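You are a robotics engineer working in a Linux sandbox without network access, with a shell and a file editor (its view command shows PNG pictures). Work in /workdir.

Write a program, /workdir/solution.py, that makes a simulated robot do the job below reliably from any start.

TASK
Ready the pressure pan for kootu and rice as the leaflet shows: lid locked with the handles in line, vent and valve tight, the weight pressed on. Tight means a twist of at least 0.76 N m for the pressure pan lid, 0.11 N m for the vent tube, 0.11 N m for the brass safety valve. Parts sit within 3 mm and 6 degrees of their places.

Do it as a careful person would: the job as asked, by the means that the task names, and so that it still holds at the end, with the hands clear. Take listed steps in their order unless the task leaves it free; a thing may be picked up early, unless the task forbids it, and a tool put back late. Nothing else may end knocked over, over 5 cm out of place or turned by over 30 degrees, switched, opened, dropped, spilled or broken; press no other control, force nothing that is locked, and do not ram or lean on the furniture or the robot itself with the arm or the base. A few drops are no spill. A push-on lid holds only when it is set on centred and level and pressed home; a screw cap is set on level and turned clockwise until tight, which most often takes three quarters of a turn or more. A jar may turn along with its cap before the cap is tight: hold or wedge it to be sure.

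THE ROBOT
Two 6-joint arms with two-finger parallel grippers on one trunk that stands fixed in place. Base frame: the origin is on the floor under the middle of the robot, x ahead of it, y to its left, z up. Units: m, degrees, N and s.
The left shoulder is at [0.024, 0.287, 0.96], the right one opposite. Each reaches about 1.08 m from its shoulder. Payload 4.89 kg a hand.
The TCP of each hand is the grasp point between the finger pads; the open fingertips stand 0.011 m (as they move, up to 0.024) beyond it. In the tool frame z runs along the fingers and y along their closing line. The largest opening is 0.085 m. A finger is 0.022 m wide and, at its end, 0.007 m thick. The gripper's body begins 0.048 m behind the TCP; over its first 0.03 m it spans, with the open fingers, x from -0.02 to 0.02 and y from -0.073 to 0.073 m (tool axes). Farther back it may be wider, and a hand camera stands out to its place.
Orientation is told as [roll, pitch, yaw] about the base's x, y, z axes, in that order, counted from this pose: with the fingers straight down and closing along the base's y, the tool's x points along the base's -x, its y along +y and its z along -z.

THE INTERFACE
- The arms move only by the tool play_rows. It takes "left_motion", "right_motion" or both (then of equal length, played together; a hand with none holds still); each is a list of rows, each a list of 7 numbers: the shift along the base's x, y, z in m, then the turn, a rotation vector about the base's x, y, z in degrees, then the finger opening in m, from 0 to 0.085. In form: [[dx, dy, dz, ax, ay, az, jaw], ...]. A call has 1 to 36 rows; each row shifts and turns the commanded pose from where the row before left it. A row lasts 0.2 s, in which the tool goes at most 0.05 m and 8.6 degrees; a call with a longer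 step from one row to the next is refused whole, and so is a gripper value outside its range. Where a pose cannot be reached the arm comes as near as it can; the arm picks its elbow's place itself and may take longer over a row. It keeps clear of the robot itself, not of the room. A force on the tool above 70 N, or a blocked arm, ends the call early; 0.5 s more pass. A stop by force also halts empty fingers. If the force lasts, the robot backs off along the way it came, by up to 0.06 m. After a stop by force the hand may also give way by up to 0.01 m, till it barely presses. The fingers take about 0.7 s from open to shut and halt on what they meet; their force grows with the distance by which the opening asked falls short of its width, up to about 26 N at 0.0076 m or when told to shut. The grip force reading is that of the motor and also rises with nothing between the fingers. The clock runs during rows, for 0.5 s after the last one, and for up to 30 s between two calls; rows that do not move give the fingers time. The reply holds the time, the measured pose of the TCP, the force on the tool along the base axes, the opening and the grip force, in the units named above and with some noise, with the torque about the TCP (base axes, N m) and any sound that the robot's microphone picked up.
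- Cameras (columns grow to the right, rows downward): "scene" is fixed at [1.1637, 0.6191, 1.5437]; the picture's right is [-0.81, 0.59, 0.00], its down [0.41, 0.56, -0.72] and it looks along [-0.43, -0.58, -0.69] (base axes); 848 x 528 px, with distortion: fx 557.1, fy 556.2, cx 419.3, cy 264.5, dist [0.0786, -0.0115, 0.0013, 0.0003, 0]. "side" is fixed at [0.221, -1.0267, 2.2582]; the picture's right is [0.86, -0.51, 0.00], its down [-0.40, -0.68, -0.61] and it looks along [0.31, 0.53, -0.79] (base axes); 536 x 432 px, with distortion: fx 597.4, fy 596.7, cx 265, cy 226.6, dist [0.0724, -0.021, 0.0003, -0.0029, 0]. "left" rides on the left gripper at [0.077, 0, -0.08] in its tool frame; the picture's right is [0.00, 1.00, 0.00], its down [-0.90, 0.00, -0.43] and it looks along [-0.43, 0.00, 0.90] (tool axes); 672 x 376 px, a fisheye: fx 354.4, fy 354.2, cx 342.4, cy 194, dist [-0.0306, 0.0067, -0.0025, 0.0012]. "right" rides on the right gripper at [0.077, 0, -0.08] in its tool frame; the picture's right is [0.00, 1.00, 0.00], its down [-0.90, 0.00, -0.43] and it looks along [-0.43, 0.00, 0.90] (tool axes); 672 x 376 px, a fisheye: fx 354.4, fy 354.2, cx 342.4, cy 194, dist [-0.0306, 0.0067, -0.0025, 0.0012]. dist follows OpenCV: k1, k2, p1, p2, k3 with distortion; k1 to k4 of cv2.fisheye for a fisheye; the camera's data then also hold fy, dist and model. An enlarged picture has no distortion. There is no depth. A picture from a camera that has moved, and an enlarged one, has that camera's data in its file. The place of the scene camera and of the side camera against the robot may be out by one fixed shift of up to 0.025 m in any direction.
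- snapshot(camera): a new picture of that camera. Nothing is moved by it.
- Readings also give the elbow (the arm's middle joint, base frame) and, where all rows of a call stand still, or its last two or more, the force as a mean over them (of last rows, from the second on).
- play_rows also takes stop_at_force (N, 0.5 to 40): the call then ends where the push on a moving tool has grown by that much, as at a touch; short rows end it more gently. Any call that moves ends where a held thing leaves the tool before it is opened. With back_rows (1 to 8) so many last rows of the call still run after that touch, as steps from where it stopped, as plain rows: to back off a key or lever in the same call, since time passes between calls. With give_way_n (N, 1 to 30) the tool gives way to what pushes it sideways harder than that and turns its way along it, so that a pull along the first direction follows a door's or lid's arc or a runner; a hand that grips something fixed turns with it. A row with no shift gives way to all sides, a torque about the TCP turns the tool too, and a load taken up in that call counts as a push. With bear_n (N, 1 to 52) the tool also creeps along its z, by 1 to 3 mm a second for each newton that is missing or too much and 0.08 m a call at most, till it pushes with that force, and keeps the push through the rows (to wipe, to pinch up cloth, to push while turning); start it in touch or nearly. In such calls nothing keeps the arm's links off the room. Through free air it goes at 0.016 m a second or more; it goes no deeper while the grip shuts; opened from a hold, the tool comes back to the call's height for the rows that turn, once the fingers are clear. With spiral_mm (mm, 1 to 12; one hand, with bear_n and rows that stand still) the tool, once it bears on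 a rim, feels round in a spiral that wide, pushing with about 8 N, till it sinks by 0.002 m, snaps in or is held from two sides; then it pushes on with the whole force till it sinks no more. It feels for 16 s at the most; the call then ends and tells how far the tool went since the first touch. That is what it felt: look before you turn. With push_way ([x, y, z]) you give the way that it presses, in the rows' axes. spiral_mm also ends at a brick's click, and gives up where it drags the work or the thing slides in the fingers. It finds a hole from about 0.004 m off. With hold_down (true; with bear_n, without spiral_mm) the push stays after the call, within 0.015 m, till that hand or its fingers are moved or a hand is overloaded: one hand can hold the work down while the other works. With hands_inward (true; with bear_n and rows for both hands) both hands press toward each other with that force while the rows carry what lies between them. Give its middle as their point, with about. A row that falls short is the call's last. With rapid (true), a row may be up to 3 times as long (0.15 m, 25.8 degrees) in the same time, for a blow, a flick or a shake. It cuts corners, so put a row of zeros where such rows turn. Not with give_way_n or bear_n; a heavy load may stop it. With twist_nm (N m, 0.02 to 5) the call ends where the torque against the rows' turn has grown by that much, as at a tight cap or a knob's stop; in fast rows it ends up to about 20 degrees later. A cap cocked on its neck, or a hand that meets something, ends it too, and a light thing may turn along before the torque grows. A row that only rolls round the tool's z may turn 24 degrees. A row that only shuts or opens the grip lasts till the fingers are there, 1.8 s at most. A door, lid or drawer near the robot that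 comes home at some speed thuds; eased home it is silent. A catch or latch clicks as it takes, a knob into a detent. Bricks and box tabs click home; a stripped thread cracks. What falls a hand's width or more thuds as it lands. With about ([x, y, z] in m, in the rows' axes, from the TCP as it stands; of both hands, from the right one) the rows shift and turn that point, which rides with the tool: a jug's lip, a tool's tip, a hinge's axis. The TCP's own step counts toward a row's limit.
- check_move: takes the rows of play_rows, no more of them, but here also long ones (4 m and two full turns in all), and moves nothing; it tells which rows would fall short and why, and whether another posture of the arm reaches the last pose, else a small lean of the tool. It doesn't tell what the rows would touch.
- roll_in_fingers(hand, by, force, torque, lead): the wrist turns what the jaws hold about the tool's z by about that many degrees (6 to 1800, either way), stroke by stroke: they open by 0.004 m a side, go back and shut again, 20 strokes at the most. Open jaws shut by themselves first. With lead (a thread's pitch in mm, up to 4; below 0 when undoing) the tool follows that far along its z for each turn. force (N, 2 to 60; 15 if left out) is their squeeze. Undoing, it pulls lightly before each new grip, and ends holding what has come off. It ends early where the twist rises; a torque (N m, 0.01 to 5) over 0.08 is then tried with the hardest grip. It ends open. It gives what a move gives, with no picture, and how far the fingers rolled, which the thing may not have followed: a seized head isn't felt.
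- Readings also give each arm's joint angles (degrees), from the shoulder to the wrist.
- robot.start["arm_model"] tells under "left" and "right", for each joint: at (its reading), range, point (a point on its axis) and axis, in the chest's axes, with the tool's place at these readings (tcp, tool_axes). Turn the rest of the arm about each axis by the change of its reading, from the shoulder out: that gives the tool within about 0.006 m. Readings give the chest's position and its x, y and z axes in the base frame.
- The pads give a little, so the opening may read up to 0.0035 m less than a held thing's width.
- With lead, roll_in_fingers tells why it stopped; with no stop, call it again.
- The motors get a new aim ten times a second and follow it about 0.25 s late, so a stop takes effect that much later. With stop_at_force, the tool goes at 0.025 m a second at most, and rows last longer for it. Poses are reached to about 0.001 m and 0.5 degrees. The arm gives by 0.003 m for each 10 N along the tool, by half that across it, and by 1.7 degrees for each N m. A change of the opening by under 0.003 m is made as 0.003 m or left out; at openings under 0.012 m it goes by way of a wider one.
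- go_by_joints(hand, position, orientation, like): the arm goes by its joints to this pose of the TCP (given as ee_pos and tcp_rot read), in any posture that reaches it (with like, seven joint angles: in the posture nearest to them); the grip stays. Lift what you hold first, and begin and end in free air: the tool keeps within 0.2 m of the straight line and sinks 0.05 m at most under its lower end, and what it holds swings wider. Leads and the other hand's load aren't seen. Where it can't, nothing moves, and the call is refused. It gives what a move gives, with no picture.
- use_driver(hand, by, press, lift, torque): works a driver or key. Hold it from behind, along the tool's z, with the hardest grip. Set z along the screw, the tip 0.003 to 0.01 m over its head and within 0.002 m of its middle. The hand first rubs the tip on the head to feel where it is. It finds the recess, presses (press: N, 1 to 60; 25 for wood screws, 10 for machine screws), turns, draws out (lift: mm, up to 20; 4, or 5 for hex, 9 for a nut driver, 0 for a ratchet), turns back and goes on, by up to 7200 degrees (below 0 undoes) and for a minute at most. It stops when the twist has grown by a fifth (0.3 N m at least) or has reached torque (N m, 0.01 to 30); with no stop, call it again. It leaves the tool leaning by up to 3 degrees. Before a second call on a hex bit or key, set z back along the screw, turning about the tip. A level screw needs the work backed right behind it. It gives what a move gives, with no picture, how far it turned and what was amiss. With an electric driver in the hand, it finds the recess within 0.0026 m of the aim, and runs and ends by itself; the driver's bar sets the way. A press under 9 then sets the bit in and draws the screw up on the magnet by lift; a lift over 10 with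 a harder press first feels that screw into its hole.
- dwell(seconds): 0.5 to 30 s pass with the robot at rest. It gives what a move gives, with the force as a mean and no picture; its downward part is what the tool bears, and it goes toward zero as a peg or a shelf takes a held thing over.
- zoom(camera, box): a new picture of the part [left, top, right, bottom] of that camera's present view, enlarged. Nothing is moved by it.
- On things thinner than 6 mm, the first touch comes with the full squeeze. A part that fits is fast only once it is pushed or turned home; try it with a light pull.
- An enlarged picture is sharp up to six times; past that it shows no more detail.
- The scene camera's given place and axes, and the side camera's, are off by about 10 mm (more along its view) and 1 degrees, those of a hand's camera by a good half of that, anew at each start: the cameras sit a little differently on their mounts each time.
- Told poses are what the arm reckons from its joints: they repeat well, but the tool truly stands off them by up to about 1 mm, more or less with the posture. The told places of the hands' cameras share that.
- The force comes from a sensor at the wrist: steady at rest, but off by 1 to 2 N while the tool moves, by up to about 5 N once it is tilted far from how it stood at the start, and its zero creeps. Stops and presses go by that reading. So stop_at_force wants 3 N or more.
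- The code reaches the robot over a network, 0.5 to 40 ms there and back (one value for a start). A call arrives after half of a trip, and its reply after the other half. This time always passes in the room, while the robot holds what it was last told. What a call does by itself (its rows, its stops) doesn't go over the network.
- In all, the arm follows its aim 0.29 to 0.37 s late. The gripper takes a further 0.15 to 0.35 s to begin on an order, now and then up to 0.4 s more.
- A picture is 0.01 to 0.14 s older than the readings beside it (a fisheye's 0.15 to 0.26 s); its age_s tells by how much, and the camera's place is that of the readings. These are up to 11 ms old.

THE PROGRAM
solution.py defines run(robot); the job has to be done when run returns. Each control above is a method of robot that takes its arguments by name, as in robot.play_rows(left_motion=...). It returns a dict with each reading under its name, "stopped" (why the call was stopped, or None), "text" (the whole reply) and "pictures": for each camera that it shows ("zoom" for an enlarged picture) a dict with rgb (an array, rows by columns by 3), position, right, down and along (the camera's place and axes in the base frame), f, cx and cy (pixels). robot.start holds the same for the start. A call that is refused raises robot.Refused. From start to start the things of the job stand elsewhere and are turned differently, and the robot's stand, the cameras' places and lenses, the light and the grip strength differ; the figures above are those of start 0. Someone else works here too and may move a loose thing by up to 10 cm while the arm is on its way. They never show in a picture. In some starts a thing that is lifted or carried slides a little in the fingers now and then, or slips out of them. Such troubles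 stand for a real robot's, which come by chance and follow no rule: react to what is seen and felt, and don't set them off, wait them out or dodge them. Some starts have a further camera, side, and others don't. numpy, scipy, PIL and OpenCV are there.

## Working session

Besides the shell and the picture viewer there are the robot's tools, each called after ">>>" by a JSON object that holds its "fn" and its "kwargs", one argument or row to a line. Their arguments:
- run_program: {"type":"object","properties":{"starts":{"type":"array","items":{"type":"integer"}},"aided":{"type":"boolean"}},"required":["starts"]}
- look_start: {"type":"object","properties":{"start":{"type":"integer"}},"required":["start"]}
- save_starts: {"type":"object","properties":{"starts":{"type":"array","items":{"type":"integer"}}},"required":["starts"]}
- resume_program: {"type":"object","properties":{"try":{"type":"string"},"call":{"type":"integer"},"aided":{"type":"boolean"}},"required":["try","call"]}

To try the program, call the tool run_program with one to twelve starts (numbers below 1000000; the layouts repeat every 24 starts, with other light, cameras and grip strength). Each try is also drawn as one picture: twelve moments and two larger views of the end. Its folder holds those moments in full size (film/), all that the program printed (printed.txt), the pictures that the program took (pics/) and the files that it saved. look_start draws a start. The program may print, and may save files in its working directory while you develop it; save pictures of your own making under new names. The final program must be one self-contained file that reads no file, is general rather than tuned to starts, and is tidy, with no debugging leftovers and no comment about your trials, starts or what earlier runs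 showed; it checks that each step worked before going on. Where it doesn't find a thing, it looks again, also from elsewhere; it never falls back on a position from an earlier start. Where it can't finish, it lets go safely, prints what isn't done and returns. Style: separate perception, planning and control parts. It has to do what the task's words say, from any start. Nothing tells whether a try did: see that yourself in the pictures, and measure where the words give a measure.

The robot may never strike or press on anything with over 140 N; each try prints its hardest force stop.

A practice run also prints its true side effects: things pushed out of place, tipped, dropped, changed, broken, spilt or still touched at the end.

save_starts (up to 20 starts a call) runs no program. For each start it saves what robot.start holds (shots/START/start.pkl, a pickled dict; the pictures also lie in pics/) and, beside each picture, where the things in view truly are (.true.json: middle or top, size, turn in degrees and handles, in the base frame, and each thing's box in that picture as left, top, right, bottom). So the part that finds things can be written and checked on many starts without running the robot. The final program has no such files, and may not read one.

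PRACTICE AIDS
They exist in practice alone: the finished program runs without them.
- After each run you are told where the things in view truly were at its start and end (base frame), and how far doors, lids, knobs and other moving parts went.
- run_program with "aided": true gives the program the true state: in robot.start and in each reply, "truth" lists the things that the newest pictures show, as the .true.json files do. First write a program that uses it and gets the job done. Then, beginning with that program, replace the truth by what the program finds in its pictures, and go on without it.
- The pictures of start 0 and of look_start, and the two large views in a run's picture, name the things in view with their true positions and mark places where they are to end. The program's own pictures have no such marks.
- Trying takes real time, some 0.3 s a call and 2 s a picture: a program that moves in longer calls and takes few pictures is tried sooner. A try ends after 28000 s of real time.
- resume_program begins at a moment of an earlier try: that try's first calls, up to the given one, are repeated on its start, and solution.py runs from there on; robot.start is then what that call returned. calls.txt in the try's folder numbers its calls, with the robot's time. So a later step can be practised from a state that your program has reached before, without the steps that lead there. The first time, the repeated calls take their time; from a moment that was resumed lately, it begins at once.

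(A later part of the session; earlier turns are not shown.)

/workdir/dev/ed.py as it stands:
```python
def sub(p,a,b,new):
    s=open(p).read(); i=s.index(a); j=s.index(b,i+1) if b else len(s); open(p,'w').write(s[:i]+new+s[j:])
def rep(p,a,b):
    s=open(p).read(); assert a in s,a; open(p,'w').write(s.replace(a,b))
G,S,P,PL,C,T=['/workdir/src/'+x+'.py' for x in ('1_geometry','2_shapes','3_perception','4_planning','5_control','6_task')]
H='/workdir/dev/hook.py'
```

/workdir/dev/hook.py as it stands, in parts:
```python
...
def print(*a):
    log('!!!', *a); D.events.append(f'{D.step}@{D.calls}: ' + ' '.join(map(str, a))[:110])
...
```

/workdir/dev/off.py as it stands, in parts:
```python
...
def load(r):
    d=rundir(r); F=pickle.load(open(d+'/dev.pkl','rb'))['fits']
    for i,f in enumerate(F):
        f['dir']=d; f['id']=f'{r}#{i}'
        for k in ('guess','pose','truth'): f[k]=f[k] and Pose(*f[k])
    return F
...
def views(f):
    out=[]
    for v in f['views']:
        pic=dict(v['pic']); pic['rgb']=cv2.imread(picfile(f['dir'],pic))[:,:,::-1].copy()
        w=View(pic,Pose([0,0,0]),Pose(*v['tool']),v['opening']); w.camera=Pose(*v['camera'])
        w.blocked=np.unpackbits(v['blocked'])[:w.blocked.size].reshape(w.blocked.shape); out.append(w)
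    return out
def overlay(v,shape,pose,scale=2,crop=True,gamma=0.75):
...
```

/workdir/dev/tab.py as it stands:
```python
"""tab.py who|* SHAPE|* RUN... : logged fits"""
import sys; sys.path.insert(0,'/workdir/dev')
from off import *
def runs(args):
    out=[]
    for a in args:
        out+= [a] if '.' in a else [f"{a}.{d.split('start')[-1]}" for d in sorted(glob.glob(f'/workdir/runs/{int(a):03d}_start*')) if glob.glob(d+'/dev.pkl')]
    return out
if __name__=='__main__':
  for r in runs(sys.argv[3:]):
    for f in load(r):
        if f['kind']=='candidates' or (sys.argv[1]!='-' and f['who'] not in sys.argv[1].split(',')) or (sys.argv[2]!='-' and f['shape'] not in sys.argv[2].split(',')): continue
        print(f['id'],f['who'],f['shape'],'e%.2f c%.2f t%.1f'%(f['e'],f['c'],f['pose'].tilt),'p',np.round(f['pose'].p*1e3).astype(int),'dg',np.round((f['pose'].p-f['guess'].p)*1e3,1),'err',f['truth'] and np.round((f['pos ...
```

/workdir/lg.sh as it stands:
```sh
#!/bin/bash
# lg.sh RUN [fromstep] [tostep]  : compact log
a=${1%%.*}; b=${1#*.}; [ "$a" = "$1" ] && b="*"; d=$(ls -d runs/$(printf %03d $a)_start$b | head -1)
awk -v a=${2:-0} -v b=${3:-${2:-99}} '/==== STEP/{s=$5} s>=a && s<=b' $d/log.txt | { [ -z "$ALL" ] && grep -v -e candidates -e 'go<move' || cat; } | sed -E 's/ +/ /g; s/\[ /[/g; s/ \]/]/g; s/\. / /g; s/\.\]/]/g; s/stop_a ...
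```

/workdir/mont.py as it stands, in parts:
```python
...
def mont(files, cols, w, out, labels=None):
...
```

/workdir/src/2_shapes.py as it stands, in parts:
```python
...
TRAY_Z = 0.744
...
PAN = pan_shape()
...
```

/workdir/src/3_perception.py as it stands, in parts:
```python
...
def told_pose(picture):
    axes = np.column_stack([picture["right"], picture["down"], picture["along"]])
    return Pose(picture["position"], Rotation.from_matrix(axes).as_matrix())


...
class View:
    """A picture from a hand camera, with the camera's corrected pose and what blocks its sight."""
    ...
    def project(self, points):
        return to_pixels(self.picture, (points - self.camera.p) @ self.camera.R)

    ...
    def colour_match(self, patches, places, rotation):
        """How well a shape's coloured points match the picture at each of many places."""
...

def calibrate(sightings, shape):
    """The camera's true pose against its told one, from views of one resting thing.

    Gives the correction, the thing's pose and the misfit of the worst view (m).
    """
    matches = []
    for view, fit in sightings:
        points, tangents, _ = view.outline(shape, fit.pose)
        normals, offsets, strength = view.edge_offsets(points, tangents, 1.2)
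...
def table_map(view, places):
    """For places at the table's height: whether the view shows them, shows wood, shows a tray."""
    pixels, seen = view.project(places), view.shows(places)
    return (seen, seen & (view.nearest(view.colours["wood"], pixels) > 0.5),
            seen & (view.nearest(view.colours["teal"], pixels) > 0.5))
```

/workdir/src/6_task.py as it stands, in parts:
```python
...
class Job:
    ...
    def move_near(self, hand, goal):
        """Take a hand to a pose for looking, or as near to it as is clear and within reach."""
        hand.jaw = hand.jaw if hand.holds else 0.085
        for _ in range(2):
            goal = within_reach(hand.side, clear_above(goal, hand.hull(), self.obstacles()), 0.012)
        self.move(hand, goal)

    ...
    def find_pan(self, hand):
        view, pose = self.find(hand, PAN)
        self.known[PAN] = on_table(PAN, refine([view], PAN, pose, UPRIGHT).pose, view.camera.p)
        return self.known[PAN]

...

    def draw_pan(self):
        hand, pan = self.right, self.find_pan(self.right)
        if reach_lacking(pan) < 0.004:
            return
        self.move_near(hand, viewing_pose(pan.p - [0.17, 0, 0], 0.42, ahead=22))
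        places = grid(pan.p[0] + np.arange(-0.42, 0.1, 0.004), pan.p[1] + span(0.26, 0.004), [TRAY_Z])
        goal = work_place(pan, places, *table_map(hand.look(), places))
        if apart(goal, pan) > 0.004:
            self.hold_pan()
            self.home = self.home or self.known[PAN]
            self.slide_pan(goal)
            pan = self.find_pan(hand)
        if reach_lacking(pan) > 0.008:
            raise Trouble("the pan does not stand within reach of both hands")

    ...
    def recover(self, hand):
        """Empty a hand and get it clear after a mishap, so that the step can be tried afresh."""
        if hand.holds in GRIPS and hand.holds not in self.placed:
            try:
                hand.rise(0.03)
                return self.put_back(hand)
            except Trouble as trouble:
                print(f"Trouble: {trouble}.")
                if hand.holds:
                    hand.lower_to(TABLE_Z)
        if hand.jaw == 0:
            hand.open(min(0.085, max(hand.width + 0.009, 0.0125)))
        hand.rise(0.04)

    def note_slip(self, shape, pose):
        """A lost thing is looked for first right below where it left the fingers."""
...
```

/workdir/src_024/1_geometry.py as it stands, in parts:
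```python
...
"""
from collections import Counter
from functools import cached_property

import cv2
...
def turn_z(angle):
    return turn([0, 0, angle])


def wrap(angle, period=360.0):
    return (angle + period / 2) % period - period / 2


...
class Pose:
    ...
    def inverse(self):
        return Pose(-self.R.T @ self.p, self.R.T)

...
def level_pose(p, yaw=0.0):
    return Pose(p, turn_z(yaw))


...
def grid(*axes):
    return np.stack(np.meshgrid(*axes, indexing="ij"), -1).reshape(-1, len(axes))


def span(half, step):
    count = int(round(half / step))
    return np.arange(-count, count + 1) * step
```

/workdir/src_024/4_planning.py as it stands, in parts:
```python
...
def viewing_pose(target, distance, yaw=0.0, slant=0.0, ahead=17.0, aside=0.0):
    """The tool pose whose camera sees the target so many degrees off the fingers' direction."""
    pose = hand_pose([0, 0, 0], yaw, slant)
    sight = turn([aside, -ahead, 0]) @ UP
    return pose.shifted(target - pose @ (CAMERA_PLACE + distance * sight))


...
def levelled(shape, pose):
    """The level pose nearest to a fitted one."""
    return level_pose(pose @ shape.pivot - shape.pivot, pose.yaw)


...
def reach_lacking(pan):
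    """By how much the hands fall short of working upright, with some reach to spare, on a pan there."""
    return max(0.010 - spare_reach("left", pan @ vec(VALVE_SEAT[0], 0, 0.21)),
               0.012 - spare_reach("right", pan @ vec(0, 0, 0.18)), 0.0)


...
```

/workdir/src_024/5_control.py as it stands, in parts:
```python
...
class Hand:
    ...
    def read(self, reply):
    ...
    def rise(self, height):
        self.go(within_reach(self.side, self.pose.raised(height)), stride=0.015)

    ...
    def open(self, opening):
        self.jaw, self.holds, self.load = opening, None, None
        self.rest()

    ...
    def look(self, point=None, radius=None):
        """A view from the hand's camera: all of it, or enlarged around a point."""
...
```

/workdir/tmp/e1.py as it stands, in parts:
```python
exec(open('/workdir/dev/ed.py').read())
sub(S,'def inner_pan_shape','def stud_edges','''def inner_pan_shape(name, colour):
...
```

>>> {"fn": "run_program", "kwargs": {
  "starts": [69,70,102,103,104,105,106,107,109,110,111,112],
  "aided": true
}}

```text
start 69: the program ran to its end; ended at 837 s after 329 calls; force stops 0; side effects: none; picture: runs/025_start69/film.png
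truly, at the start (base frame, m): pressure pan middle [0.862, 0.0, 0.796], turned -180.0 degrees; lifting trivet middle [0.762, -0.238, 0.794], turned -86.0 degrees; rice pan middle [0.765, -0.436, 0.766], turned -86.0 degrees; cabbage pan middle [0.936, -0.244, 0.766], turned -86.0 degrees; flat pan cover middle [0.938, -0.424, 0.755], turned -86.0 degrees; red washer middle [0.726, 0.462, 0.754], turned -86.0 degrees; black washer middle [0.736, 0.322, 0.754], turned -86.0 degrees; pressure pan lid middle [0.896, 0.334, 0.769], turned -86.0 degrees; vent tube middle [0.731, 0.392, 0.765], turned -86.0 degrees; brass safety valve middle [0.741, 0.252, 0.752], turned -86.0 degrees; small whistle weight middle [0.746, 0.182, 0.767], turned -86.0 degrees; teal tray middle [0.846, 0.33, 0.748], turned -86.0 degrees; teal tray middle [0.846, -0.33, 0.746], turned -86.0 degrees
truly, at the end (base frame, m): pressure pan middle [0.861, 0.004, 0.796], turned 179.0 degrees; lifting trivet middle [0.93, 0.001, 0.795], turned -1.0 degrees; rice pan middle [0.928, 0.003, 0.774], turned -89.0 degrees; cabbage pan middle [0.928, 0.004, 0.813], turned -80.0 degrees; flat pan cover middle [0.928, 0.003, 0.841], turned -88.0 degrees; red washer middle [0.928, 0.003, 0.884], turned 17.0 degrees; black washer middle [0.978, 0.0, 0.883], turned -29.0 degrees; pressure pan lid middle [0.864, 0.006, 0.87], turned 177.0 degrees; vent tube middle [0.928, 0.003, 0.906], turned -36.0 degrees; brass safety valve middle [0.978, 0.0, 0.892], turned 4.0 degrees; small whistle weight middle [0.928, 0.003, 0.928], turned 40.0 degrees
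4@88: Trouble: the cabbage pan slipped out of the fingers.
8@174: Trouble: the lid slipped out of the fingers.
9@217: The lid is locked with 1.38 N m, -2.0 degrees off the line.
11@256: The vent tube is down on its washer and holds 0.18 N m.
13@302: The safety valve is down on its washer and holds 0.18 N m.
15@329: The pressure pan is ready. | calls 329 pics 87 2216s

start 70: the program ran to its end; ended at 817 s after 320 calls; force stops 0; side effects: none; picture: runs/025_start70/film.png
truly, at the start (base frame, m): pressure pan middle [0.857, -0.051, 0.796], turned -180.0 degrees; lifting trivet middle [0.763, -0.283, 0.794], turned -87.0 degrees; rice pan middle [0.763, -0.482, 0.766], turned -87.0 degrees; cabbage pan middle [0.936, -0.293, 0.766], turned -87.0 degrees; flat pan cover middle [0.935, -0.473, 0.755], turned -87.0 degrees; red washer middle [0.734, 0.415, 0.754], turned -90.0 degrees; black washer middle [0.735, 0.275, 0.754], turned -90.0 degrees; pressure pan lid middle [0.895, 0.277, 0.769], turned -90.0 degrees; vent tube middle [0.734, 0.345, 0.765], turned -90.0 degrees; brass safety valve middle [0.735, 0.205, 0.752], turned -90.0 degrees; small whistle weight middle [0.736, 0.135, 0.767], turned -90.0 degrees
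truly, at the end (base frame, m): pressure pan middle [0.854, -0.048, 0.796], turned 179.0 degrees; lifting trivet middle [0.923, -0.048, 0.795], turned -1.0 degrees; rice pan middle [0.922, -0.049, 0.774], turned -88.0 degrees; cabbage pan middle [0.922, -0.048, 0.813], turned -82.0 degrees; flat pan cover middle [0.922, -0.047, 0.841], turned -89.0 degrees; red washer middle [0.921, -0.049, 0.884], turned -80.0 degrees; black washer middle [0.971, -0.05, 0.883], turned -79.0 degrees; pressure pan lid middle [0.857, -0.048, 0.87], turned 179.0 degrees; vent tube middle [0.921, -0.049, 0.906], turned -43.0 degrees; brass safety valve middle [0.971, -0.05, 0.892], turned -91.0 degrees; small whistle weight middle [0.921, -0.049, 0.928], turned 41.0 degrees
9@202: The lid is locked with 1.38 N m, 1.0 degrees off the line.
11@246: The vent tube is down on its washer and holds 0.18 N m.
13@291: The safety valve is down on its washer and holds 0.18 N m.
15@320: The pressure pan is ready. | calls 320 pics 84 2143s

start 102: the program ran to its end; ended at 65 s after 30 calls; force stops 0; side effects: none; picture: runs/025_start102/film.png
truly, at the start (base frame, m): pressure pan middle [0.798, 0.04, 0.796], turned -176.0 degrees; lifting trivet middle [0.718, -0.182, 0.794], turned -92.0 degrees; rice pan middle [0.701, -0.38, 0.766], turned -92.0 degrees; cabbage pan middle [0.89, -0.206, 0.766], turned -92.0 degrees; flat pan cover middle [0.874, -0.386, 0.755], turned -92.0 degrees; red washer middle [0.687, 0.505, 0.754], turned -90.0 degrees; black washer middle [0.687, 0.365, 0.754], turned -90.0 degrees; pressure pan lid middle [0.847, 0.366, 0.769], turned -90.0 degrees; vent tube middle [0.687, 0.435, 0.765], turned -90.0 degrees; brass safety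 valve middle [0.687, 0.295, 0.752], turned -90.0 degrees; small whistle weight middle [0.687, 0.225, 0.767], turned -90.0 degrees; teal tray middle [0.792, -0.283, 0.746], turned -92.0 degrees; teal tray middle [0.797, 0.365, 0.748], turned -90.0 degrees
truly, at the end (base frame, m): pressure pan middle [0.798, 0.04, 0.796], turned -176.0 degrees; lifting trivet middle [0.718, -0.182, 0.794], turned -92.0 degrees; rice pan middle [0.701, -0.38, 0.766], turned -92.0 degrees; cabbage pan middle [0.89, -0.206, 0.766], turned -92.0 degrees; flat pan cover middle [0.874, -0.386, 0.755], turned -92.0 degrees; red washer middle [0.687, 0.505, 0.754], turned -90.0 degrees; black washer middle [0.687, 0.365, 0.754], turned -90.0 degrees; pressure pan lid middle [0.847, 0.366, 0.769], turned -90.0 degrees; vent tube middle [0.687, 0.435, 0.765], turned -90.0 degrees; brass safety valve middle [0.687, 0.295, 0.752], turned -90.0 degrees; small whistle weight middle [0.687, 0.225, 0.767], turned -90.0 degrees
1@25: Trouble: the right hand did not get there (out of reach).
1@30: Stopped, since the right hand did not get there (out of reach). Not done: the pan drawn within reach; the triv | calls 30 pics 11 104s

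start 103: the program ran to its end; ended at 744 s after 294 calls; force stops 0; side effects: none; picture: runs/025_start103/film.png
truly, at the start (base frame, m): pressure pan middle [0.812, -0.05, 0.796], turned -180.0 degrees; lifting trivet middle [0.712, -0.282, 0.794], turned -86.0 degrees; rice pan middle [0.714, -0.48, 0.766], turned -86.0 degrees; cabbage pan middle [0.886, -0.289, 0.766], turned -86.0 degrees; flat pan cover middle [0.887, -0.47, 0.755], turned -86.0 degrees; red washer middle [0.693, 0.415, 0.754], turned -93.0 degrees; black washer middle [0.687, 0.275, 0.754], turned -93.0 degrees; pressure pan lid middle [0.847, 0.268, 0.769], turned -93.0 degrees; vent tube middle [0.69, 0.345, 0.765], turned -93.0 degrees; brass safety valve middle [0.684, 0.205, 0.752], turned -93.0 degrees; small whistle weight middle [0.681, 0.135, 0.767], turned -93.0 degrees
truly, at the end (base frame, m): pressure pan middle [0.812, -0.044, 0.796], turned 177.0 degrees; lifting trivet middle [0.879, -0.048, 0.795], turned -4.0 degrees; rice pan middle [0.878, -0.049, 0.774], turned -90.0 degrees; cabbage pan middle [0.879, -0.048, 0.813], turned -90.0 degrees; flat pan cover middle [0.879, -0.048, 0.841], turned -90.0 degrees; red washer middle [0.878, -0.047, 0.884], turned -60.0 degrees; black washer middle [0.928, -0.05, 0.883], turned -38.0 degrees; pressure pan lid middle [0.814, -0.044, 0.87], turned 177.0 degrees; vent tube middle [0.878, -0.047, 0.906], turned -43.0 degrees; brass safety valve middle [0.928, -0.05, 0.892], turned -68.0 degrees; small whistle weight middle [0.878, -0.047, 0.928], turned -52.0 degrees
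9@186: The lid is locked with 1.51 N m, 0.9 degrees off the line.
11@226: The vent tube is down on its washer and holds 0.18 N m.
13@267: The safety valve is down on its washer and holds 0.18 N m.
15@294: The pressure pan is ready. | calls 294 pics 78 1874s

start 104: the program ran to its end; ended at 795 s after 320 calls; force stops 0; side effects: none; picture: runs/025_start104/film.png
truly, at the start (base frame, m): pressure pan middle [0.857, -0.013, 0.796], turned -177.0 degrees; lifting trivet middle [0.774, -0.234, 0.794], turned -91.0 degrees; rice pan middle [0.76, -0.431, 0.766], turned -91.0 degrees; cabbage pan middle [0.947, -0.255, 0.766], turned -91.0 degrees; flat pan cover middle [0.933, -0.435, 0.755], turned -91.0 degrees; red washer middle [0.739, 0.448, 0.754], turned -89.0 degrees; black washer middle [0.742, 0.308, 0.754], turned -89.0 degrees; pressure pan lid middle [0.902, 0.311, 0.769], turned -89.0 degrees; vent tube middle [0.74, 0.378, 0.765], turned -89.0 degrees; brass safety valve middle [0.743, 0.238, 0.752], turned -89.0 degrees; small whistle weight middle [0.744, 0.168, 0.767], turned -89.0 degrees; teal tray middle [0.852, 0.31, 0.748], turned -89.0 degrees
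truly, at the end (base frame, m): pressure pan middle [0.855, -0.01, 0.796], turned -177.0 degrees; lifting trivet middle [0.921, -0.008, 0.795], turned -178.0 degrees; rice pan middle [0.922, -0.006, 0.774], turned -87.0 degrees; cabbage pan middle [0.922, -0.006, 0.813], turned -89.0 degrees; flat pan cover middle [0.922, -0.007, 0.841], turned -89.0 degrees; red washer middle [0.921, -0.007, 0.884], turned 11.0 degrees; black washer middle [0.972, -0.005, 0.883], turned -10.0 degrees; pressure pan lid middle [0.857, -0.01, 0.87], turned -177.0 degrees; vent tube middle [0.922, -0.007, 0.906], turned -33.0 degrees; brass safety valve middle [0.972, -0.004, 0.892], turned 20.0 degrees; small whistle weight middle [0.922, -0.007, 0.928], turned 27.0 degrees
9@210: The lid is locked with 1.53 N m, 1.2 degrees off the line.
11@252: The vent tube is down on its washer and holds 0.18 N m.
13@295: The safety valve is down on its washer and holds 0.18 N m.
15@320: The pressure pan is ready. | calls 320 pics 85 1939s

start 105: the program ran to its end; ended at 749 s after 299 calls; force stops 0; side effects: none; picture: runs/025_start105/film.png
truly, at the start (base frame, m): pressure pan middle [0.812, 0.1, 0.796], turned -180.0 degrees; lifting trivet middle [0.713, -0.112, 0.794], turned -92.0 degrees; rice pan middle [0.696, -0.31, 0.766], turned -92.0 degrees; cabbage pan middle [0.885, -0.136, 0.766], turned -92.0 degrees; flat pan cover middle [0.869, -0.316, 0.755], turned -92.0 degrees; red washer middle [0.687, 0.555, 0.754], turned -90.0 degrees; black washer middle [0.687, 0.415, 0.754], turned -90.0 degrees; pressure pan lid middle [0.847, 0.416, 0.769], turned -90.0 degrees; vent tube middle [0.687, 0.485, 0.765], turned -90.0 degrees; brass safety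 valve middle [0.687, 0.345, 0.752], turned -90.0 degrees; small whistle weight middle [0.687, 0.275, 0.767], turned -90.0 degrees; teal tray middle [0.787, -0.213, 0.746], turned -92.0 degrees; teal tray middle [0.797, 0.415, 0.748], turned -90.0 degrees
truly, at the end (base frame, m): pressure pan middle [0.812, 0.103, 0.796], turned 176.0 degrees; lifting trivet middle [0.88, 0.099, 0.795], turned 176.0 degrees; rice pan middle [0.88, 0.099, 0.774], turned -97.0 degrees; cabbage pan middle [0.879, 0.099, 0.813], turned -97.0 degrees; flat pan cover middle [0.88, 0.1, 0.841], turned -97.0 degrees; red washer middle [0.878, 0.098, 0.884], turned -81.0 degrees; black washer middle [0.928, 0.094, 0.883], turned -36.0 degrees; pressure pan lid middle [0.814, 0.103, 0.87], turned 176.0 degrees; vent tube middle [0.879, 0.098, 0.906], turned -38.0 degrees; brass safety valve middle [0.928, 0.094, 0.892], turned 19.0 degrees; small whistle weight middle [0.879, 0.098, 0.928], turned -36.0 degrees
9@193: The lid is locked with 1.54 N m, 0.2 degrees off the line.
11@231: The vent tube is down on its washer and holds 0.18 N m.
13@274: The safety valve is down on its washer and holds 0.18 N m.
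15@299: The pressure pan is ready. | calls 299 pics 80 1824s

start 106: the program ran to its end; ended at 774 s after 309 calls; force stops 0; side effects: none; picture: runs/025_start106/film.png
truly, at the start (base frame, m): pressure pan middle [0.762, -0.1, 0.796], turned -180.0 degrees; lifting trivet middle [0.664, -0.337, 0.794], turned -87.0 degrees; rice pan middle [0.664, -0.536, 0.766], turned -87.0 degrees; cabbage pan middle [0.837, -0.346, 0.766], turned -87.0 degrees; flat pan cover middle [0.837, -0.526, 0.755], turned -87.0 degrees; red washer middle [0.637, 0.355, 0.754], turned -90.0 degrees; black washer middle [0.637, 0.215, 0.754], turned -90.0 degrees; pressure pan lid middle [0.797, 0.216, 0.769], turned -90.0 degrees; vent tube middle [0.637, 0.285, 0.765], turned -90.0 degrees; brass safety valve middle [0.637, 0.145, 0.752], turned -90.0 degrees; small whistle weight middle [0.637, 0.075, 0.767], turned -90.0 degrees; teal tray middle [0.747, -0.431, 0.746], turned -87.0 degrees; teal tray middle [0.747, 0.215, 0.748], turned -90.0 degrees
truly, at the end (base frame, m): pressure pan middle [0.76, -0.095, 0.796], turned 179.0 degrees; lifting trivet middle [0.828, -0.097, 0.795], turned -1.0 degrees; rice pan middle [0.827, -0.097, 0.774], turned -87.0 degrees; cabbage pan middle [0.826, -0.096, 0.813], turned -87.0 degrees; flat pan cover middle [0.827, -0.097, 0.841], turned -88.0 degrees; red washer middle [0.826, -0.096, 0.884], turned -104.0 degrees; black washer middle [0.876, -0.097, 0.883], turned -80.0 degrees; pressure pan lid middle [0.762, -0.095, 0.87], turned 179.0 degrees; vent tube middle [0.827, -0.096, 0.906], turned -34.0 degrees; brass safety valve middle [0.877, -0.097, 0.892], turned 24.0 degrees; small whistle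 weight middle [0.827, -0.096, 0.928], turned -49.0 degrees; teal tray middle [0.747, -0.431, 0.746], turned -87.0 degrees
9@193: The lid is locked with 1.39 N m, 2.8 degrees off the line.
11@237: The vent tube is down on its washer and holds 0.18 N m.
13@280: The safety valve is down on its washer and holds 0.18 N m.
15@309: The pressure pan is ready. | calls 309 pics 78 1962s

start 107: the program ran to its end; ended at 862 s after 347 calls; force stops 0; side effects: none; picture: runs/025_start107/film.png
truly, at the start (base frame, m): pressure pan middle [0.85, -0.054, 0.796], turned 179.0 degrees; lifting trivet middle [0.752, -0.277, 0.794], turned -91.0 degrees; rice pan middle [0.74, -0.475, 0.766], turned -91.0 degrees; cabbage pan middle [0.925, -0.297, 0.766], turned -91.0 degrees; flat pan cover middle [0.913, -0.477, 0.755], turned -91.0 degrees; red washer middle [0.728, 0.398, 0.754], turned -87.0 degrees; black washer middle [0.734, 0.259, 0.754], turned -87.0 degrees; pressure pan lid middle [0.894, 0.266, 0.769], turned -87.0 degrees; vent tube middle [0.731, 0.329, 0.765], turned -87.0 degrees; brass safety valve middle [0.737, 0.189, 0.752], turned -87.0 degrees; small whistle weight middle [0.74, 0.119, 0.767], turned -87.0 degrees; teal tray middle [0.829, -0.376, 0.746], turned -91.0 degrees
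truly, at the end (base frame, m): pressure pan middle [0.848, -0.051, 0.796], turned 178.0 degrees; lifting trivet middle [0.915, -0.054, 0.795], turned 177.0 degrees; rice pan middle [0.916, -0.053, 0.774], turned -94.0 degrees; cabbage pan middle [0.915, -0.052, 0.813], turned -93.0 degrees; flat pan cover middle [0.915, -0.053, 0.841], turned -93.0 degrees; red washer middle [0.915, -0.053, 0.884], turned 34.0 degrees; black washer middle [0.964, -0.054, 0.883], turned -76.0 degrees; pressure pan lid middle [0.85, -0.052, 0.87], turned 178.0 degrees; vent tube middle [0.915, -0.053, 0.906], turned -32.0 degrees; brass safety valve middle [0.965, -0.055, 0.892], turned 24.0 degrees; small whistle weight middle [0.915, -0.053, 0.928], turned 42.0 degrees
5@121: Trouble: the cover is no longer where it was seen.
9@237: The lid is locked with 1.32 N m, 1.7 degrees off the line.
11@280: The vent tube is down on its washer and holds 0.18 N m.
13@321: The safety valve is down on its washer and holds 0.18 N m.
15@347: The pressure pan is ready. | calls 347 pics 95 2001s

start 109: the program ran to its end; ended at 797 s after 312 calls; force stops 0; side effects: none; picture: runs/025_start109/film.png
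truly, at the start (base frame, m): pressure pan middle [0.862, 0.0, 0.796], turned -180.0 degrees; lifting trivet middle [0.77, -0.216, 0.794], turned -89.0 degrees; rice pan middle [0.765, -0.414, 0.766], turned -89.0 degrees; cabbage pan middle [0.943, -0.23, 0.766], turned -89.0 degrees; flat pan cover middle [0.938, -0.41, 0.755], turned -89.0 degrees; red washer middle [0.731, 0.47, 0.754], turned -89.0 degrees; black washer middle [0.733, 0.33, 0.754], turned -89.0 degrees; pressure pan lid middle [0.893, 0.333, 0.769], turned -89.0 degrees; vent tube middle [0.732, 0.4, 0.765], turned -89.0 degrees; brass safety valve middle [0.734, 0.26, 0.752], turned -89.0 degrees; small whistle weight middle [0.735, 0.19, 0.767], turned -89.0 degrees; teal tray middle [0.85, -0.312, 0.746], turned -89.0 degrees
truly, at the end (base frame, m): pressure pan middle [0.856, 0.003, 0.796], turned 180.0 degrees; lifting trivet middle [0.923, 0.004, 0.795], turned 0.0 degrees; rice pan middle [0.923, 0.003, 0.774], turned -90.0 degrees; cabbage pan middle [0.924, 0.004, 0.813], turned -89.0 degrees; flat pan cover middle [0.924, 0.003, 0.841], turned -85.0 degrees; red washer middle [0.922, 0.003, 0.884], turned 10.0 degrees; black washer middle [0.973, 0.003, 0.883], turned -33.0 degrees; pressure pan lid middle [0.858, 0.003, 0.87], turned -180.0 degrees; vent tube middle [0.923, 0.003, 0.906], turned -44.0 degrees; brass safety valve middle [0.973, 0.003, 0.892], turned 4.0 degrees; small whistle weight middle [0.923, 0.003, 0.928], turned 25.0 degrees
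9@199: The lid is locked with 1.44 N m, 1.0 degrees off the line.
11@242: The vent tube is down on its washer and holds 0.18 N m.
13@286: The safety valve is down on its washer and holds 0.18 N m.
15@312: The pressure pan is ready. | calls 312 pics 81 2092s

start 110: the program ran to its end; ended at 791 s after 318 calls; force stops 0; side effects: none; picture: runs/025_start110/film.png
truly, at the start (base frame, m): pressure pan middle [0.805, 0.102, 0.796], turned 177.0 degrees; lifting trivet middle [0.719, -0.12, 0.794], turned -92.0 degrees; rice pan middle [0.702, -0.318, 0.766], turned -92.0 degrees; cabbage pan middle [0.891, -0.145, 0.766], turned -92.0 degrees; flat pan cover middle [0.874, -0.324, 0.755], turned -92.0 degrees; red washer middle [0.694, 0.578, 0.754], turned -93.0 degrees; black washer middle [0.687, 0.438, 0.754], turned -93.0 degrees; pressure pan lid middle [0.847, 0.431, 0.769], turned -93.0 degrees; vent tube middle [0.69, 0.508, 0.765], turned -93.0 degrees; brass safety valve middle [0.684, 0.368, 0.752], turned -93.0 degrees; small whistle weight middle [0.68, 0.298, 0.767], turned -93.0 degrees; teal tray middle [0.793, -0.221, 0.746], turned -92.0 degrees; teal tray middle [0.797, 0.433, 0.748], turned -93.0 degrees
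truly, at the end (base frame, m): pressure pan middle [0.805, 0.102, 0.796], turned 176.0 degrees; lifting trivet middle [0.872, 0.096, 0.795], turned 175.0 degrees; rice pan middle [0.872, 0.095, 0.774], turned -96.0 degrees; cabbage pan middle [0.872, 0.096, 0.813], turned -99.0 degrees; flat pan cover middle [0.872, 0.097, 0.841], turned -98.0 degrees; red washer middle [0.872, 0.097, 0.884], turned -84.0 degrees; black washer middle [0.921, 0.092, 0.883], turned -57.0 degrees; pressure pan lid middle [0.807, 0.103, 0.87], turned 174.0 degrees; vent tube middle [0.872, 0.097, 0.906], turned -38.0 degrees; brass safety valve middle [0.921, 0.092, 0.892], turned -99.0 degrees; small whistle weight middle [0.872, 0.097, 0.928], turned -38.0 degrees
4@81: Trouble: the cabbage pan slipped out of the fingers.
9@208: The lid is locked with 1.34 N m, 0.6 degrees off the line.
11@247: The vent tube is down on its washer and holds 0.18 N m.
13@290: The safety valve is down on its washer and holds 0.18 N m.
15@318: The pressure pan is ready. | calls 318 pics 86 1919s

start 111: the program ran to its end; ended at 849 s after 342 calls; force stops 0; side effects: none; picture: runs/025_start111/film.png
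truly, at the start (base frame, m): pressure pan middle [0.762, -0.05, 0.796], turned -180.0 degrees; lifting trivet middle [0.661, -0.272, 0.794], turned -89.0 degrees; rice pan middle [0.655, -0.47, 0.766], turned -89.0 degrees; cabbage pan middle [0.834, -0.287, 0.766], turned -89.0 degrees; flat pan cover middle [0.828, -0.467, 0.755], turned -89.0 degrees; red washer middle [0.641, 0.411, 0.754], turned -89.0 degrees; black washer middle [0.644, 0.271, 0.754], turned -89.0 degrees; pressure pan lid middle [0.804, 0.275, 0.769], turned -89.0 degrees; vent tube middle [0.642, 0.341, 0.765], turned -89.0 degrees; brass safety valve middle [0.645, 0.201, 0.752], turned -89.0 degrees; small whistle weight middle [0.647, 0.131, 0.767], turned -89.0 degrees; teal tray middle [0.754, 0.273, 0.748], turned -89.0 degrees
truly, at the end (base frame, m): pressure pan middle [0.761, -0.045, 0.796], turned 179.0 degrees; lifting trivet middle [0.827, -0.048, 0.795], turned -2.0 degrees; rice pan middle [0.827, -0.047, 0.774], turned -91.0 degrees; cabbage pan middle [0.828, -0.047, 0.813], turned -91.0 degrees; flat pan cover middle [0.828, -0.047, 0.841], turned -91.0 degrees; red washer middle [0.828, -0.046, 0.884], turned 12.0 degrees; black washer middle [0.878, -0.047, 0.883], turned -33.0 degrees; pressure pan lid middle [0.763, -0.045, 0.87], turned 179.0 degrees; vent tube middle [0.828, -0.046, 0.906], turned -32.0 degrees; brass safety valve middle [0.878, -0.047, 0.892], turned -84.0 degrees; small whistle weight middle [0.828, -0.046, 0.928], turned -33.0 degrees; teal tray middle [0.741, -0.368, 0.746], turned -89.0 degrees
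8@169: Trouble: the lid slipped out of the fingers.
9@221: The lid is locked with 1.40 N m, 2.2 degrees off the line.
11@259: The vent tube is down on its washer and holds 0.18 N m.
13@303: The safety valve is down on its washer and holds 0.18 N m.
15@342: The pressure pan is ready. | calls 342 pics 91 2073s

start 112: the program ran to its end; ended at 912 s after 353 calls; force stops 0; side effects: none; picture: runs/025_start112/film.png
truly, at the start (base frame, m): pressure pan middle [0.85, 0.001, 0.796], turned -179.0 degrees; lifting trivet middle [0.772, -0.22, 0.794], turned -89.0 degrees; rice pan middle [0.766, -0.418, 0.766], turned -89.0 degrees; cabbage pan middle [0.945, -0.234, 0.766], turned -89.0 degrees; flat pan cover middle [0.939, -0.414, 0.755], turned -89.0 degrees; red washer middle [0.737, 0.455, 0.754], turned -90.0 degrees; black washer middle [0.737, 0.315, 0.754], turned -90.0 degrees; pressure pan lid middle [0.897, 0.316, 0.769], turned -90.0 degrees; vent tube middle [0.737, 0.385, 0.765], turned -90.0 degrees; brass safety valve middle [0.737, 0.245, 0.752], turned -90.0 degrees; small whistle weight middle [0.737, 0.175, 0.767], turned -90.0 degrees; teal tray middle [0.847, 0.315, 0.748], turned -90.0 degrees
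truly, at the end (base frame, m): pressure pan middle [0.85, 0.004, 0.796], turned -179.0 degrees; lifting trivet middle [0.919, 0.005, 0.795], turned 1.0 degrees; rice pan middle [0.917, 0.004, 0.774], turned -91.0 degrees; cabbage pan middle [0.917, 0.004, 0.813], turned -88.0 degrees; flat pan cover middle [0.917, 0.004, 0.841], turned -88.0 degrees; red washer middle [0.916, 0.004, 0.884], turned -105.0 degrees; black washer middle [0.966, 0.005, 0.883], turned -35.0 degrees; pressure pan lid middle [0.852, 0.003, 0.87], turned -179.0 degrees; vent tube middle [0.916, 0.004, 0.906], turned -37.0 degrees; brass safety valve middle [0.966, 0.005, 0.892], turned 7.0 degrees; small whistle weight middle [0.916, 0.004, 0.928], turned 25.0 degrees
3@66: Trouble: the rice pan does not sit well in the fingers.
9@239: The lid is locked with 1.45 N m, 2.1 degrees off the line.
11@284: The vent tube is down on its washer and holds 0.18 N m.
13@325: The safety valve is down on its washer and holds 0.18 N m.
15@353: The pressure pan is ready. | calls 353 pics 92 2206s
```

```bash
cd /workdir && ALL=1 ./lg.sh 25.102 1 1 | cut -c1-420; ./lg.sh 25.112 3 3 | sed -n 1,14p | cut -c1-220
```

```text
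[17 40s] ==== STEP 1 the pan drawn within reach
[18 45s] R go<move [793.7 23.9 1019.4] [0 0.1 0] w85.0 F [-0.8 0.3 0.3] 
[19 45s] #17 resting_pose PAN 009_zoom [863.6 44.7 739.5] y118.5 t0.1 e0.55 c0.46 dg [8.1 -4.8 -0.5] err [-0.9 0.1 -0.5] -65.5 0.6s
[19 45s] #18 refine PAN 009_zoom [863.6 44.6 739.3] y118.4 t0.1 e0.53 c0.46 dg [0 -0.1 -0.2] err [-0.8 -0 -0.7] -65.6 0.0s
[20 48s] R go<move [613 44.3 1049.7] [0.1 0.1 0] w85.0 F [-0.3 -0 -0.4] 
[22 53s] R go<move [798.6 16.6 1018.7] [0 0.1 0] w85.0 F [0.1 0.2 -0.7] 
[23 53s] #19 resting_pose PAN 011_zoom [863.7 44.9 739.6] y118.1 t0.0 e0.53 c0.67 dg [0.3 0.2 -0.4] err [-0.8 0.2 -0.4] -65.9 0.4s
[23 53s] #20 refine PAN 011_zoom [863.7 44.9 739.3] y118.0 t0.1 e0.51 c0.64 dg [0 0 -0.2] err [-0.7 0.2 -0.7] -66.0 0.0s
[24 56s] R go<move [747 87.3 1019] [-18.4 -25.2 -23.3] w60.5 F [-2.5 2.4 -0.4] {right hand out of reach, approached as f: row 9 (row 9: joint 3 at its end (1 is at the shoulder); short by 0.012 m and 6.0 degrees)} 
[25 57s] R go<move [746.5 90.4 1014.8] [-18.8 -26.5 -23.7] w60.5 F [-3 1.5 -0.4] {right hand out of reach, approached as f: row 1 (row 1: joint 3 at its end (1 is at the shoulder); short by 0.006 m and 1.0 degrees)} 
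[25 57s] !!! Trouble: the right hand did not get there (out of reach).
[26 58s] R go<rise [742.3 86.9 1034.5] [-18.5 -26.6 -23.7] w60.5 F [-2.4 1.6 -1.1] {right hand out of reach, approached as f: row 3 (row 3: joint 3 at its end (1 is at the shoulder); short by 0.014 m and 0.0 degrees)} 
[27 59s] R go<rise [741.4 85.7 1040] [-18.5 -26.6 -23.6] w60.5 F [-2.3 1.8 -0.7] {right hand out of reach, approached as f: row 2 (row 2: joint 3 at its end (1 is at the shoulder); short by 0.009 m and 0.0 degrees)} 
[28 60s] L go<move [479.6 420.1 1079.9] [0 0 0] w85.0 F [0.6 0.7 -0.3] 
[29 61s] R go<move [733.5 79.1 1070] [-18.1 -26.8 -23.6] w85.0 F [-2.1 1.7 0] {right hand out of reach, approached as f: row 2 (row 2: joint 3 at its end (1 is at the shoulder); short by 0.011 m and 0.0 degrees)} 
[30 65s] R go<move [479.5 -400.2 1080.1] [0.1 0.1 0] w85.0 F [-0.3 -0.5 -0] 
[30 65s] !!! Stopped, since the right hand did not get there (out of reach) Not done: the pan drawn within reach; the trivet in the pan; the rice pan on the trivet; the cabbage pan on the rice pan; the cover on the cabbage pan; the left hands camera checked; the pan held by its handle; the lid set on; the lid locked; the red washer on its stud; the vent tube tight; the black washer on its stud; the safety valve tight
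[57 131s] ==== STEP 3 the rice pan on the trivet
[59 137s] #38 resting_pose RICE 022_zoom [765.6 -418.6 744.7] y0.0 t0.0 e0.88 c0.93 dg [0.3 1 0.7] err [-0.4 -0.6 0.7] 0.0 0.3s
[61 140s] #39 refine RICE 023_right [765.8 -418.7 744.5] y0.0 t0.2 e0.76 c0.93 dg [0.2 -0.1 -0.2] err [-0.2 -0.7 0.5] -0.0 0.1s
[61 140s] #40 locate RICE 023_right [765.5 -419.1 744.1] y-0.0 t0.1 e0.87 c0.92 dg [-0.3 -0.3 -0.4] err [-0.5 -1.1 0.1] -0.0 0.1s
[62 142s] R lower_to<grasp {sf: 4.0} [765.7 -482.8 799.9] [-0.2 0.1 0] w22.1 F [-0.7 0.7 0.2] 
[63 144s] R shut<grasp [765.7 -482.7 799.9] [-0.2 0.1 -0.1] w4.1 F [-0.7 0.9 0.2] 
[64 146s] R go<rise [765.4 -483.2 824.6] [-0.3 0.1 0] w5.3 F [-0.5 -0.2 -4.4] => RICE[766 -422 759] y-89 t9
[66 152s] #41 held_pose RICE 024_right [800.2 8.7 854] y-0.1 t8.0 e0.65 c0.92 dg [-0.5 -6.1 -16.1] err [0.2 -2.3 -3] -0.0 3.5s
[66 152s] !!! Trouble: the rice pan does not sit well in the fingers.
[67 156s] R go<rise [801 -49.9 955.1] [-0.1 0.1 -0.1] w5.5 F [-1.5 -0.1 -4.4] => RICE[800 10 887] y-89 t11
[69 163s] R go<set_down [765.5 -482.9 824.7] [-0.4 -0.2 -0.1] w4.8 F [-1 0.4 -3] => RICE[766 -423 754] y-88 t10
[70 165s] R lower_to<set_down {sf: 5.0} [765.7 -483.3 809.4] [-0.3 -0.2 -0.1] w4.1 F [-0.5 0.1 -2.5] => RICE[766 -420 746] y-88 t2
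[71 166s] R lower_to<set_down {sf: 4.0} [765.8 -482.4 805.1] [-0.2 -0.2 -0.1] w4.1 F [-1 1 -1.3] {stopped: touch} => RICE[766 -418 744] y-88 t0
[72 168s] R open<put_back [765.8 -482.4 805.1] [-0.2 -0.2 -0.1] w22.1 F [-0.9 0.8 0.1] 
```

```bash
cd /workdir && ALL=1 ./lg.sh 25.102 0 0 | grep PAN | cut -c1-200; python3 - <<'E'
import sys; sys.path.insert(0,'/workdir/dev')
from tab import *
F=load('25.102'); ims=[]
for i in (8,17,19):
    f=F[i]; v=views(f)[0]; im=overlay(v,PAN,f['pose'],crop=False)
    for q in (v.project(f['pose']@PAN.marks[0][1])+.5)*2: cv2.circle(im,tuple(int(x) for x in q),5,(255,0,255),-1)
    ims.append(im)
mont(ims,3,560,'/workdir/tmp/a.png',['8','17','19'])
# how often is the pan's first sighting turned wrongly
for r in runs(['17','20','21','24','25']):
    for f in load(r):
        if f['kind']=='candidates' and f['shape']=='PAN' and f['truth']:
            print(f['id'],'e%.2f c%.2f yaw err %.0f'%(f['e'],f['c'],wrap(f['pose'].yaw-f['truth'].yaw)),end=' | '); break
E
```

```text
[3 5s] #8 candidates PAN 001_right [855.4 49.4 739.8] y124.2 t0.1 e0.79 c0.53 dg [0 0 0] err [-9 4.8 -0.2] -59.8 8.0s
[3 5s] #9 candidates PAN 001_right [857.2 110.1 739.1] y35.8 t0.1 e0.24 c0.48 dg [0 0 0] err [-7.2 65.5 -0.9] -148.2 8.0s
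17.1#8 e0.30 c0.47 yaw err -137 | 17.10#8 e0.83 c0.94 yaw err -1 | 17.11#8 e0.17 c0.73 yaw err -150 | 17.13#8 e0.16 c0.49 yaw err -158 | 17.14#8 e0.82 c0.48 yaw err 179 | 17.15#8 e0.53 c0.85 yaw err 0 | 17.6#8 e0.86 c0.86 yaw err -0 | 17.7#8 e0.22 c0.44 yaw err 118 | 17.8#8 e0.26 c0.81 yaw err -33 | 17.9#8 e0.82 c0.51 yaw err -1 | 20.1#8 e0.31 c0.47 yaw err 163 | 20.17#8 e0.78 c0.94 yaw err -0 | 20.23#8 e0.71 c0.92 yaw err 2 | 20.25#8 e0.31 c0.47 yaw err 109 | 20.41#8 e0.81 c0.61 yaw err -0 | 20.6#8 e0.85 c0.86 yaw err -0 | 21.18#8 e0.80 c0.93 yaw err -0 | 21.19#8 e0.81 c0.48 yaw err 180 | 21.20#8 e0.77 c0.93 yaw err -1 | 21.21#8 e0.25 c0.78 yaw err -94 | 24.48#8 e0.23 c0.65 yaw err 97 | 24.50#8 e0.62 c0.94 yaw err 0 | 24.51#8 e0.16 c0.85 yaw err 133 | 24.52#8 e0.22 c0.79 yaw err -95 | 24.53#8 e0.85 c0.94 yaw err 0 | 24.60#8 e0.77 c0.48 yaw err 179 | 24.65#8 e0.61 c0.78 yaw err -1 | 24.66#8 e0.83 c0.74 yaw err 0 | 24.67#8 e0.90 c0.73 yaw err -1 | 24.68#8 e0.88 c0.48 yaw err -180 | 24.69#8 e0.26 c0.75 yaw err 97 | 24.70#8 e0.30 c0.42 yaw err 168 | 25.102#8 e0.79 c0.53 yaw err -60 | 25.103#8 e0.30 c0.69 yaw err 124 | 25.104#8 e0.32 c0.77 yaw err -57 | 25.105#8 e0.76 c0.81 yaw err -0 | 25.106#8 e0.76 c0.95 yaw err -1 | 25.107#8 e0.27 c0.44 yaw err 115 | 25.109#8 e0.28 c0.75 yaw err 94 | 25.110#8 e0.87 c0.48 yaw err 179 | 25.111#8 e0.23 c0.47 yaw err 106 | 25.112#8 e0.35 c0.48 yaw err -147 | 25.69#8 e0.24 c0.75 yaw err 105 | 25.70#8 e0.30 c0.42 yaw err 168 | 
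```

View /workdir/tmp/a.png

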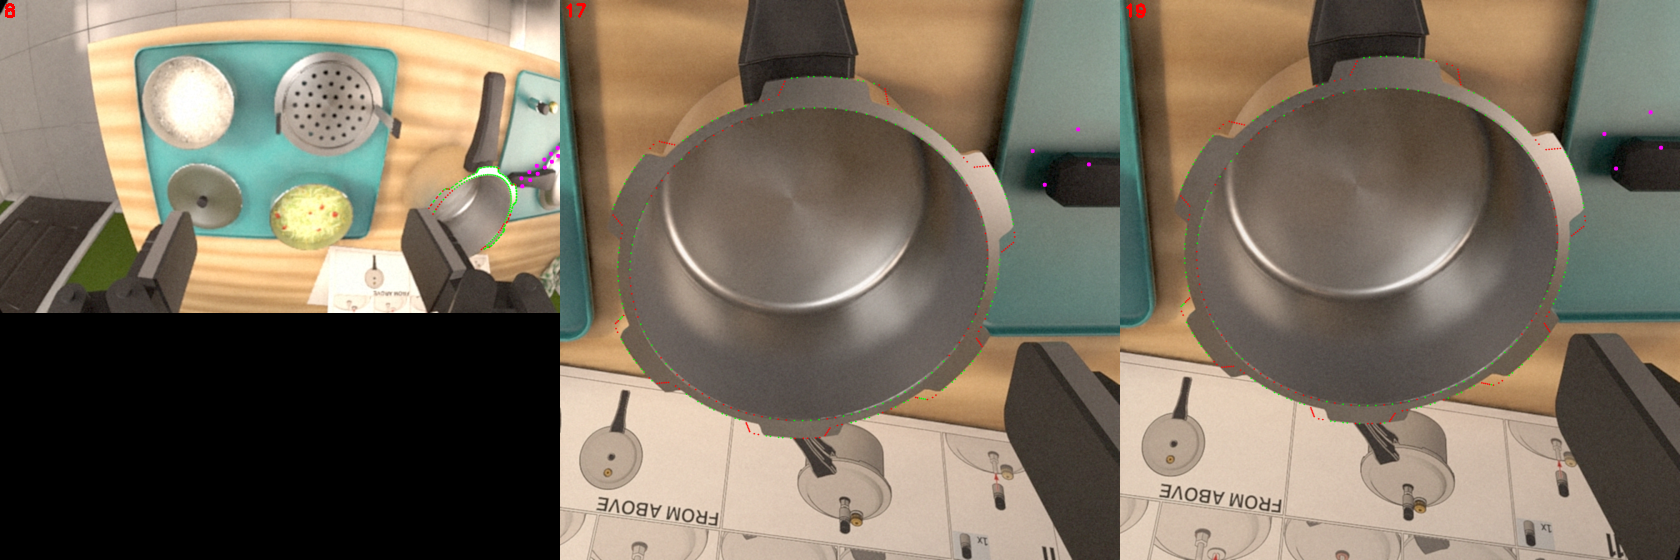

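```bash
cd /workdir && cat > tmp/e2.py <<'E'
exec(open('/workdir/dev/ed.py').read())
sub(T,'    def draw_pan','        goal = work_place','''    def overlook_pan(self):
        """A view of the table before the pan; it also tells at which of the six lugs the handle is."""
        hand, pan = self.right, self.find_pan(self.right)
        self.move_near(hand, viewing_pose(pan.p - [0.17, 0, 0], 0.42, ahead=22))
        view = hand.look()
        turned = turned_by_marks(view, PAN, pan)
        if abs(wrap(turned.yaw - pan.yaw)) > 10:
            self.known[PAN] = turned
            self.find_pan(hand)
        return view

    def draw_pan(self):
        view = self.overlook_pan()
        hand, pan = self.right, self.known[PAN]
        if reach_lacking(pan) < 0.004:
            return
        places = grid(pan.p[0] + np.arange(-0.42, 0.1, 0.004), pan.p[1] + span(0.26, 0.004), [TRAY_Z])
''')
rep(T,'*table_map(hand.look(), places)','*table_map(view, places)')
rep(P,'def calibrate(sightings','''def turned_by_marks(view, shape, pose):
    """The pose, turned about its axis to where the view best bears out the shape's marks."""
    options = [pose @ level_pose([0, 0, 0], angle) for angle in range(0, 360, 2)]
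    match = np.concatenate([view.colour_match(shape.marks, one.p[None], one.R) for one in options])
    return options[sum(np.roll(match, k) for k in (-1, 0, 1)).argmax()]


def calibrate(sightings''')
rep(T,'''        if hand.jaw == 0:
            hand.open(min(0.085, max(hand.width + 0.009, 0.0125)))
        hand.rise(0.04)
''','''        if hand.jaw == 0:
            hand.open(min(0.085, max(hand.width + 0.009, 0.0125)))
        with suppress(Trouble):
            hand.rise(0.04)
''')
rep(G,'from collections import Counter\n','from collections import Counter\nfrom contextlib import suppress\n')
E
python3 tmp/e2.py && cat > dev/st4.py <<'E'
from tab import *
# the overview picture: the wide right picture right after the first refine of PAN
for r in runs(sys.argv[1:]):
    F=load(r); f=next((f for f in F if f['shape']=='PAN' and f['kind']=='refine'),None)
    if not f or not f['truth']: continue
    n=int(f['views'][0]['pic']['file'][:3])+1; d=f['dir']
    fs=glob.glob(d+'/pics/*_right.json'); cand=[x for x in fs if abs(json.load(open(x))['position'][0]-(f['pose'].p[0]-.327))<.012 and abs(json.load(open(x))['position'][1]-f['pose'].p[1])<.012]
    if not cand: continue
    pic=json.load(open(sorted(cand)[0])); pic['rgb']=cv2.imread(sorted(cand)[0][:-4]+'png')[:,:,::-1].copy()
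    v0=views(f)[0]; corr=told_pose(v0.picture).inverse()@v0.camera; mount=v0.tool.inverse()@told_pose(views(F[0])[0].picture) 
    w=views(F[0])[0]; mount=w.tool.inverse()@told_pose(w.picture)
    v=View(pic,corr,told_pose(pic)@mount.inverse(),.085)
    pan=levelled(PAN,f['pose']); t=turned_by_marks(v,PAN,pan)
    m=[v.colour_match(PAN.marks,pan.p[None],turn_z(f['truth'].yaw+a))[0] for a in range(0,360,2)]
    print(r,'%.0f'%wrap(t.yaw-f['truth'].yaw),'%.2f/%.2f'%(m[0],max(m[8:-8])),end=' | ')
E
python3 dev/st4.py 20 21 24 25
```

```text
20.1 -1 0.98/0.50 | 20.17 -1 0.98/0.50 | 20.23 -1 0.98/0.50 | 20.25 -0 0.98/0.50 | 20.41 -1 0.98/0.50 | 20.6 -1 0.98/0.50 | 21.18 -0 0.98/0.81 | 21.19 -1 0.98/0.50 | 21.20 -1 0.98/0.50 | 21.21 -1 0.98/0.50 | 24.48 -1 0.98/0.50 | 24.50 -0 0.97/0.50 | 24.51 -1 0.95/0.50 | 24.52 -0 0.96/0.50 | 24.53 -0 0.98/0.50 | 24.60 -1 0.98/0.50 | 24.65 -1 0.98/0.50 | 24.66 0 0.98/0.71 | 24.67 -1 0.98/0.81 | 24.68 1 0.97/0.50 | 24.69 -1 0.98/0.50 | 24.70 -0 0.89/0.51 | 25.102 0 0.98/0.50 | 25.103 -0 0.98/0.50 | 25.104 -0 0.98/0.50 | 25.105 -1 0.98/0.50 | 25.106 -1 0.98/0.67 | 25.107 -0 0.96/0.50 | 25.109 -1 0.98/0.50 | 25.110 -1 0.98/0.55 | 25.111 -1 0.98/0.50 | 25.112 -0 0.98/0.50 | 25.69 -1 0.98/0.50 | 25.70 -0 0.88/0.50 | 
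```

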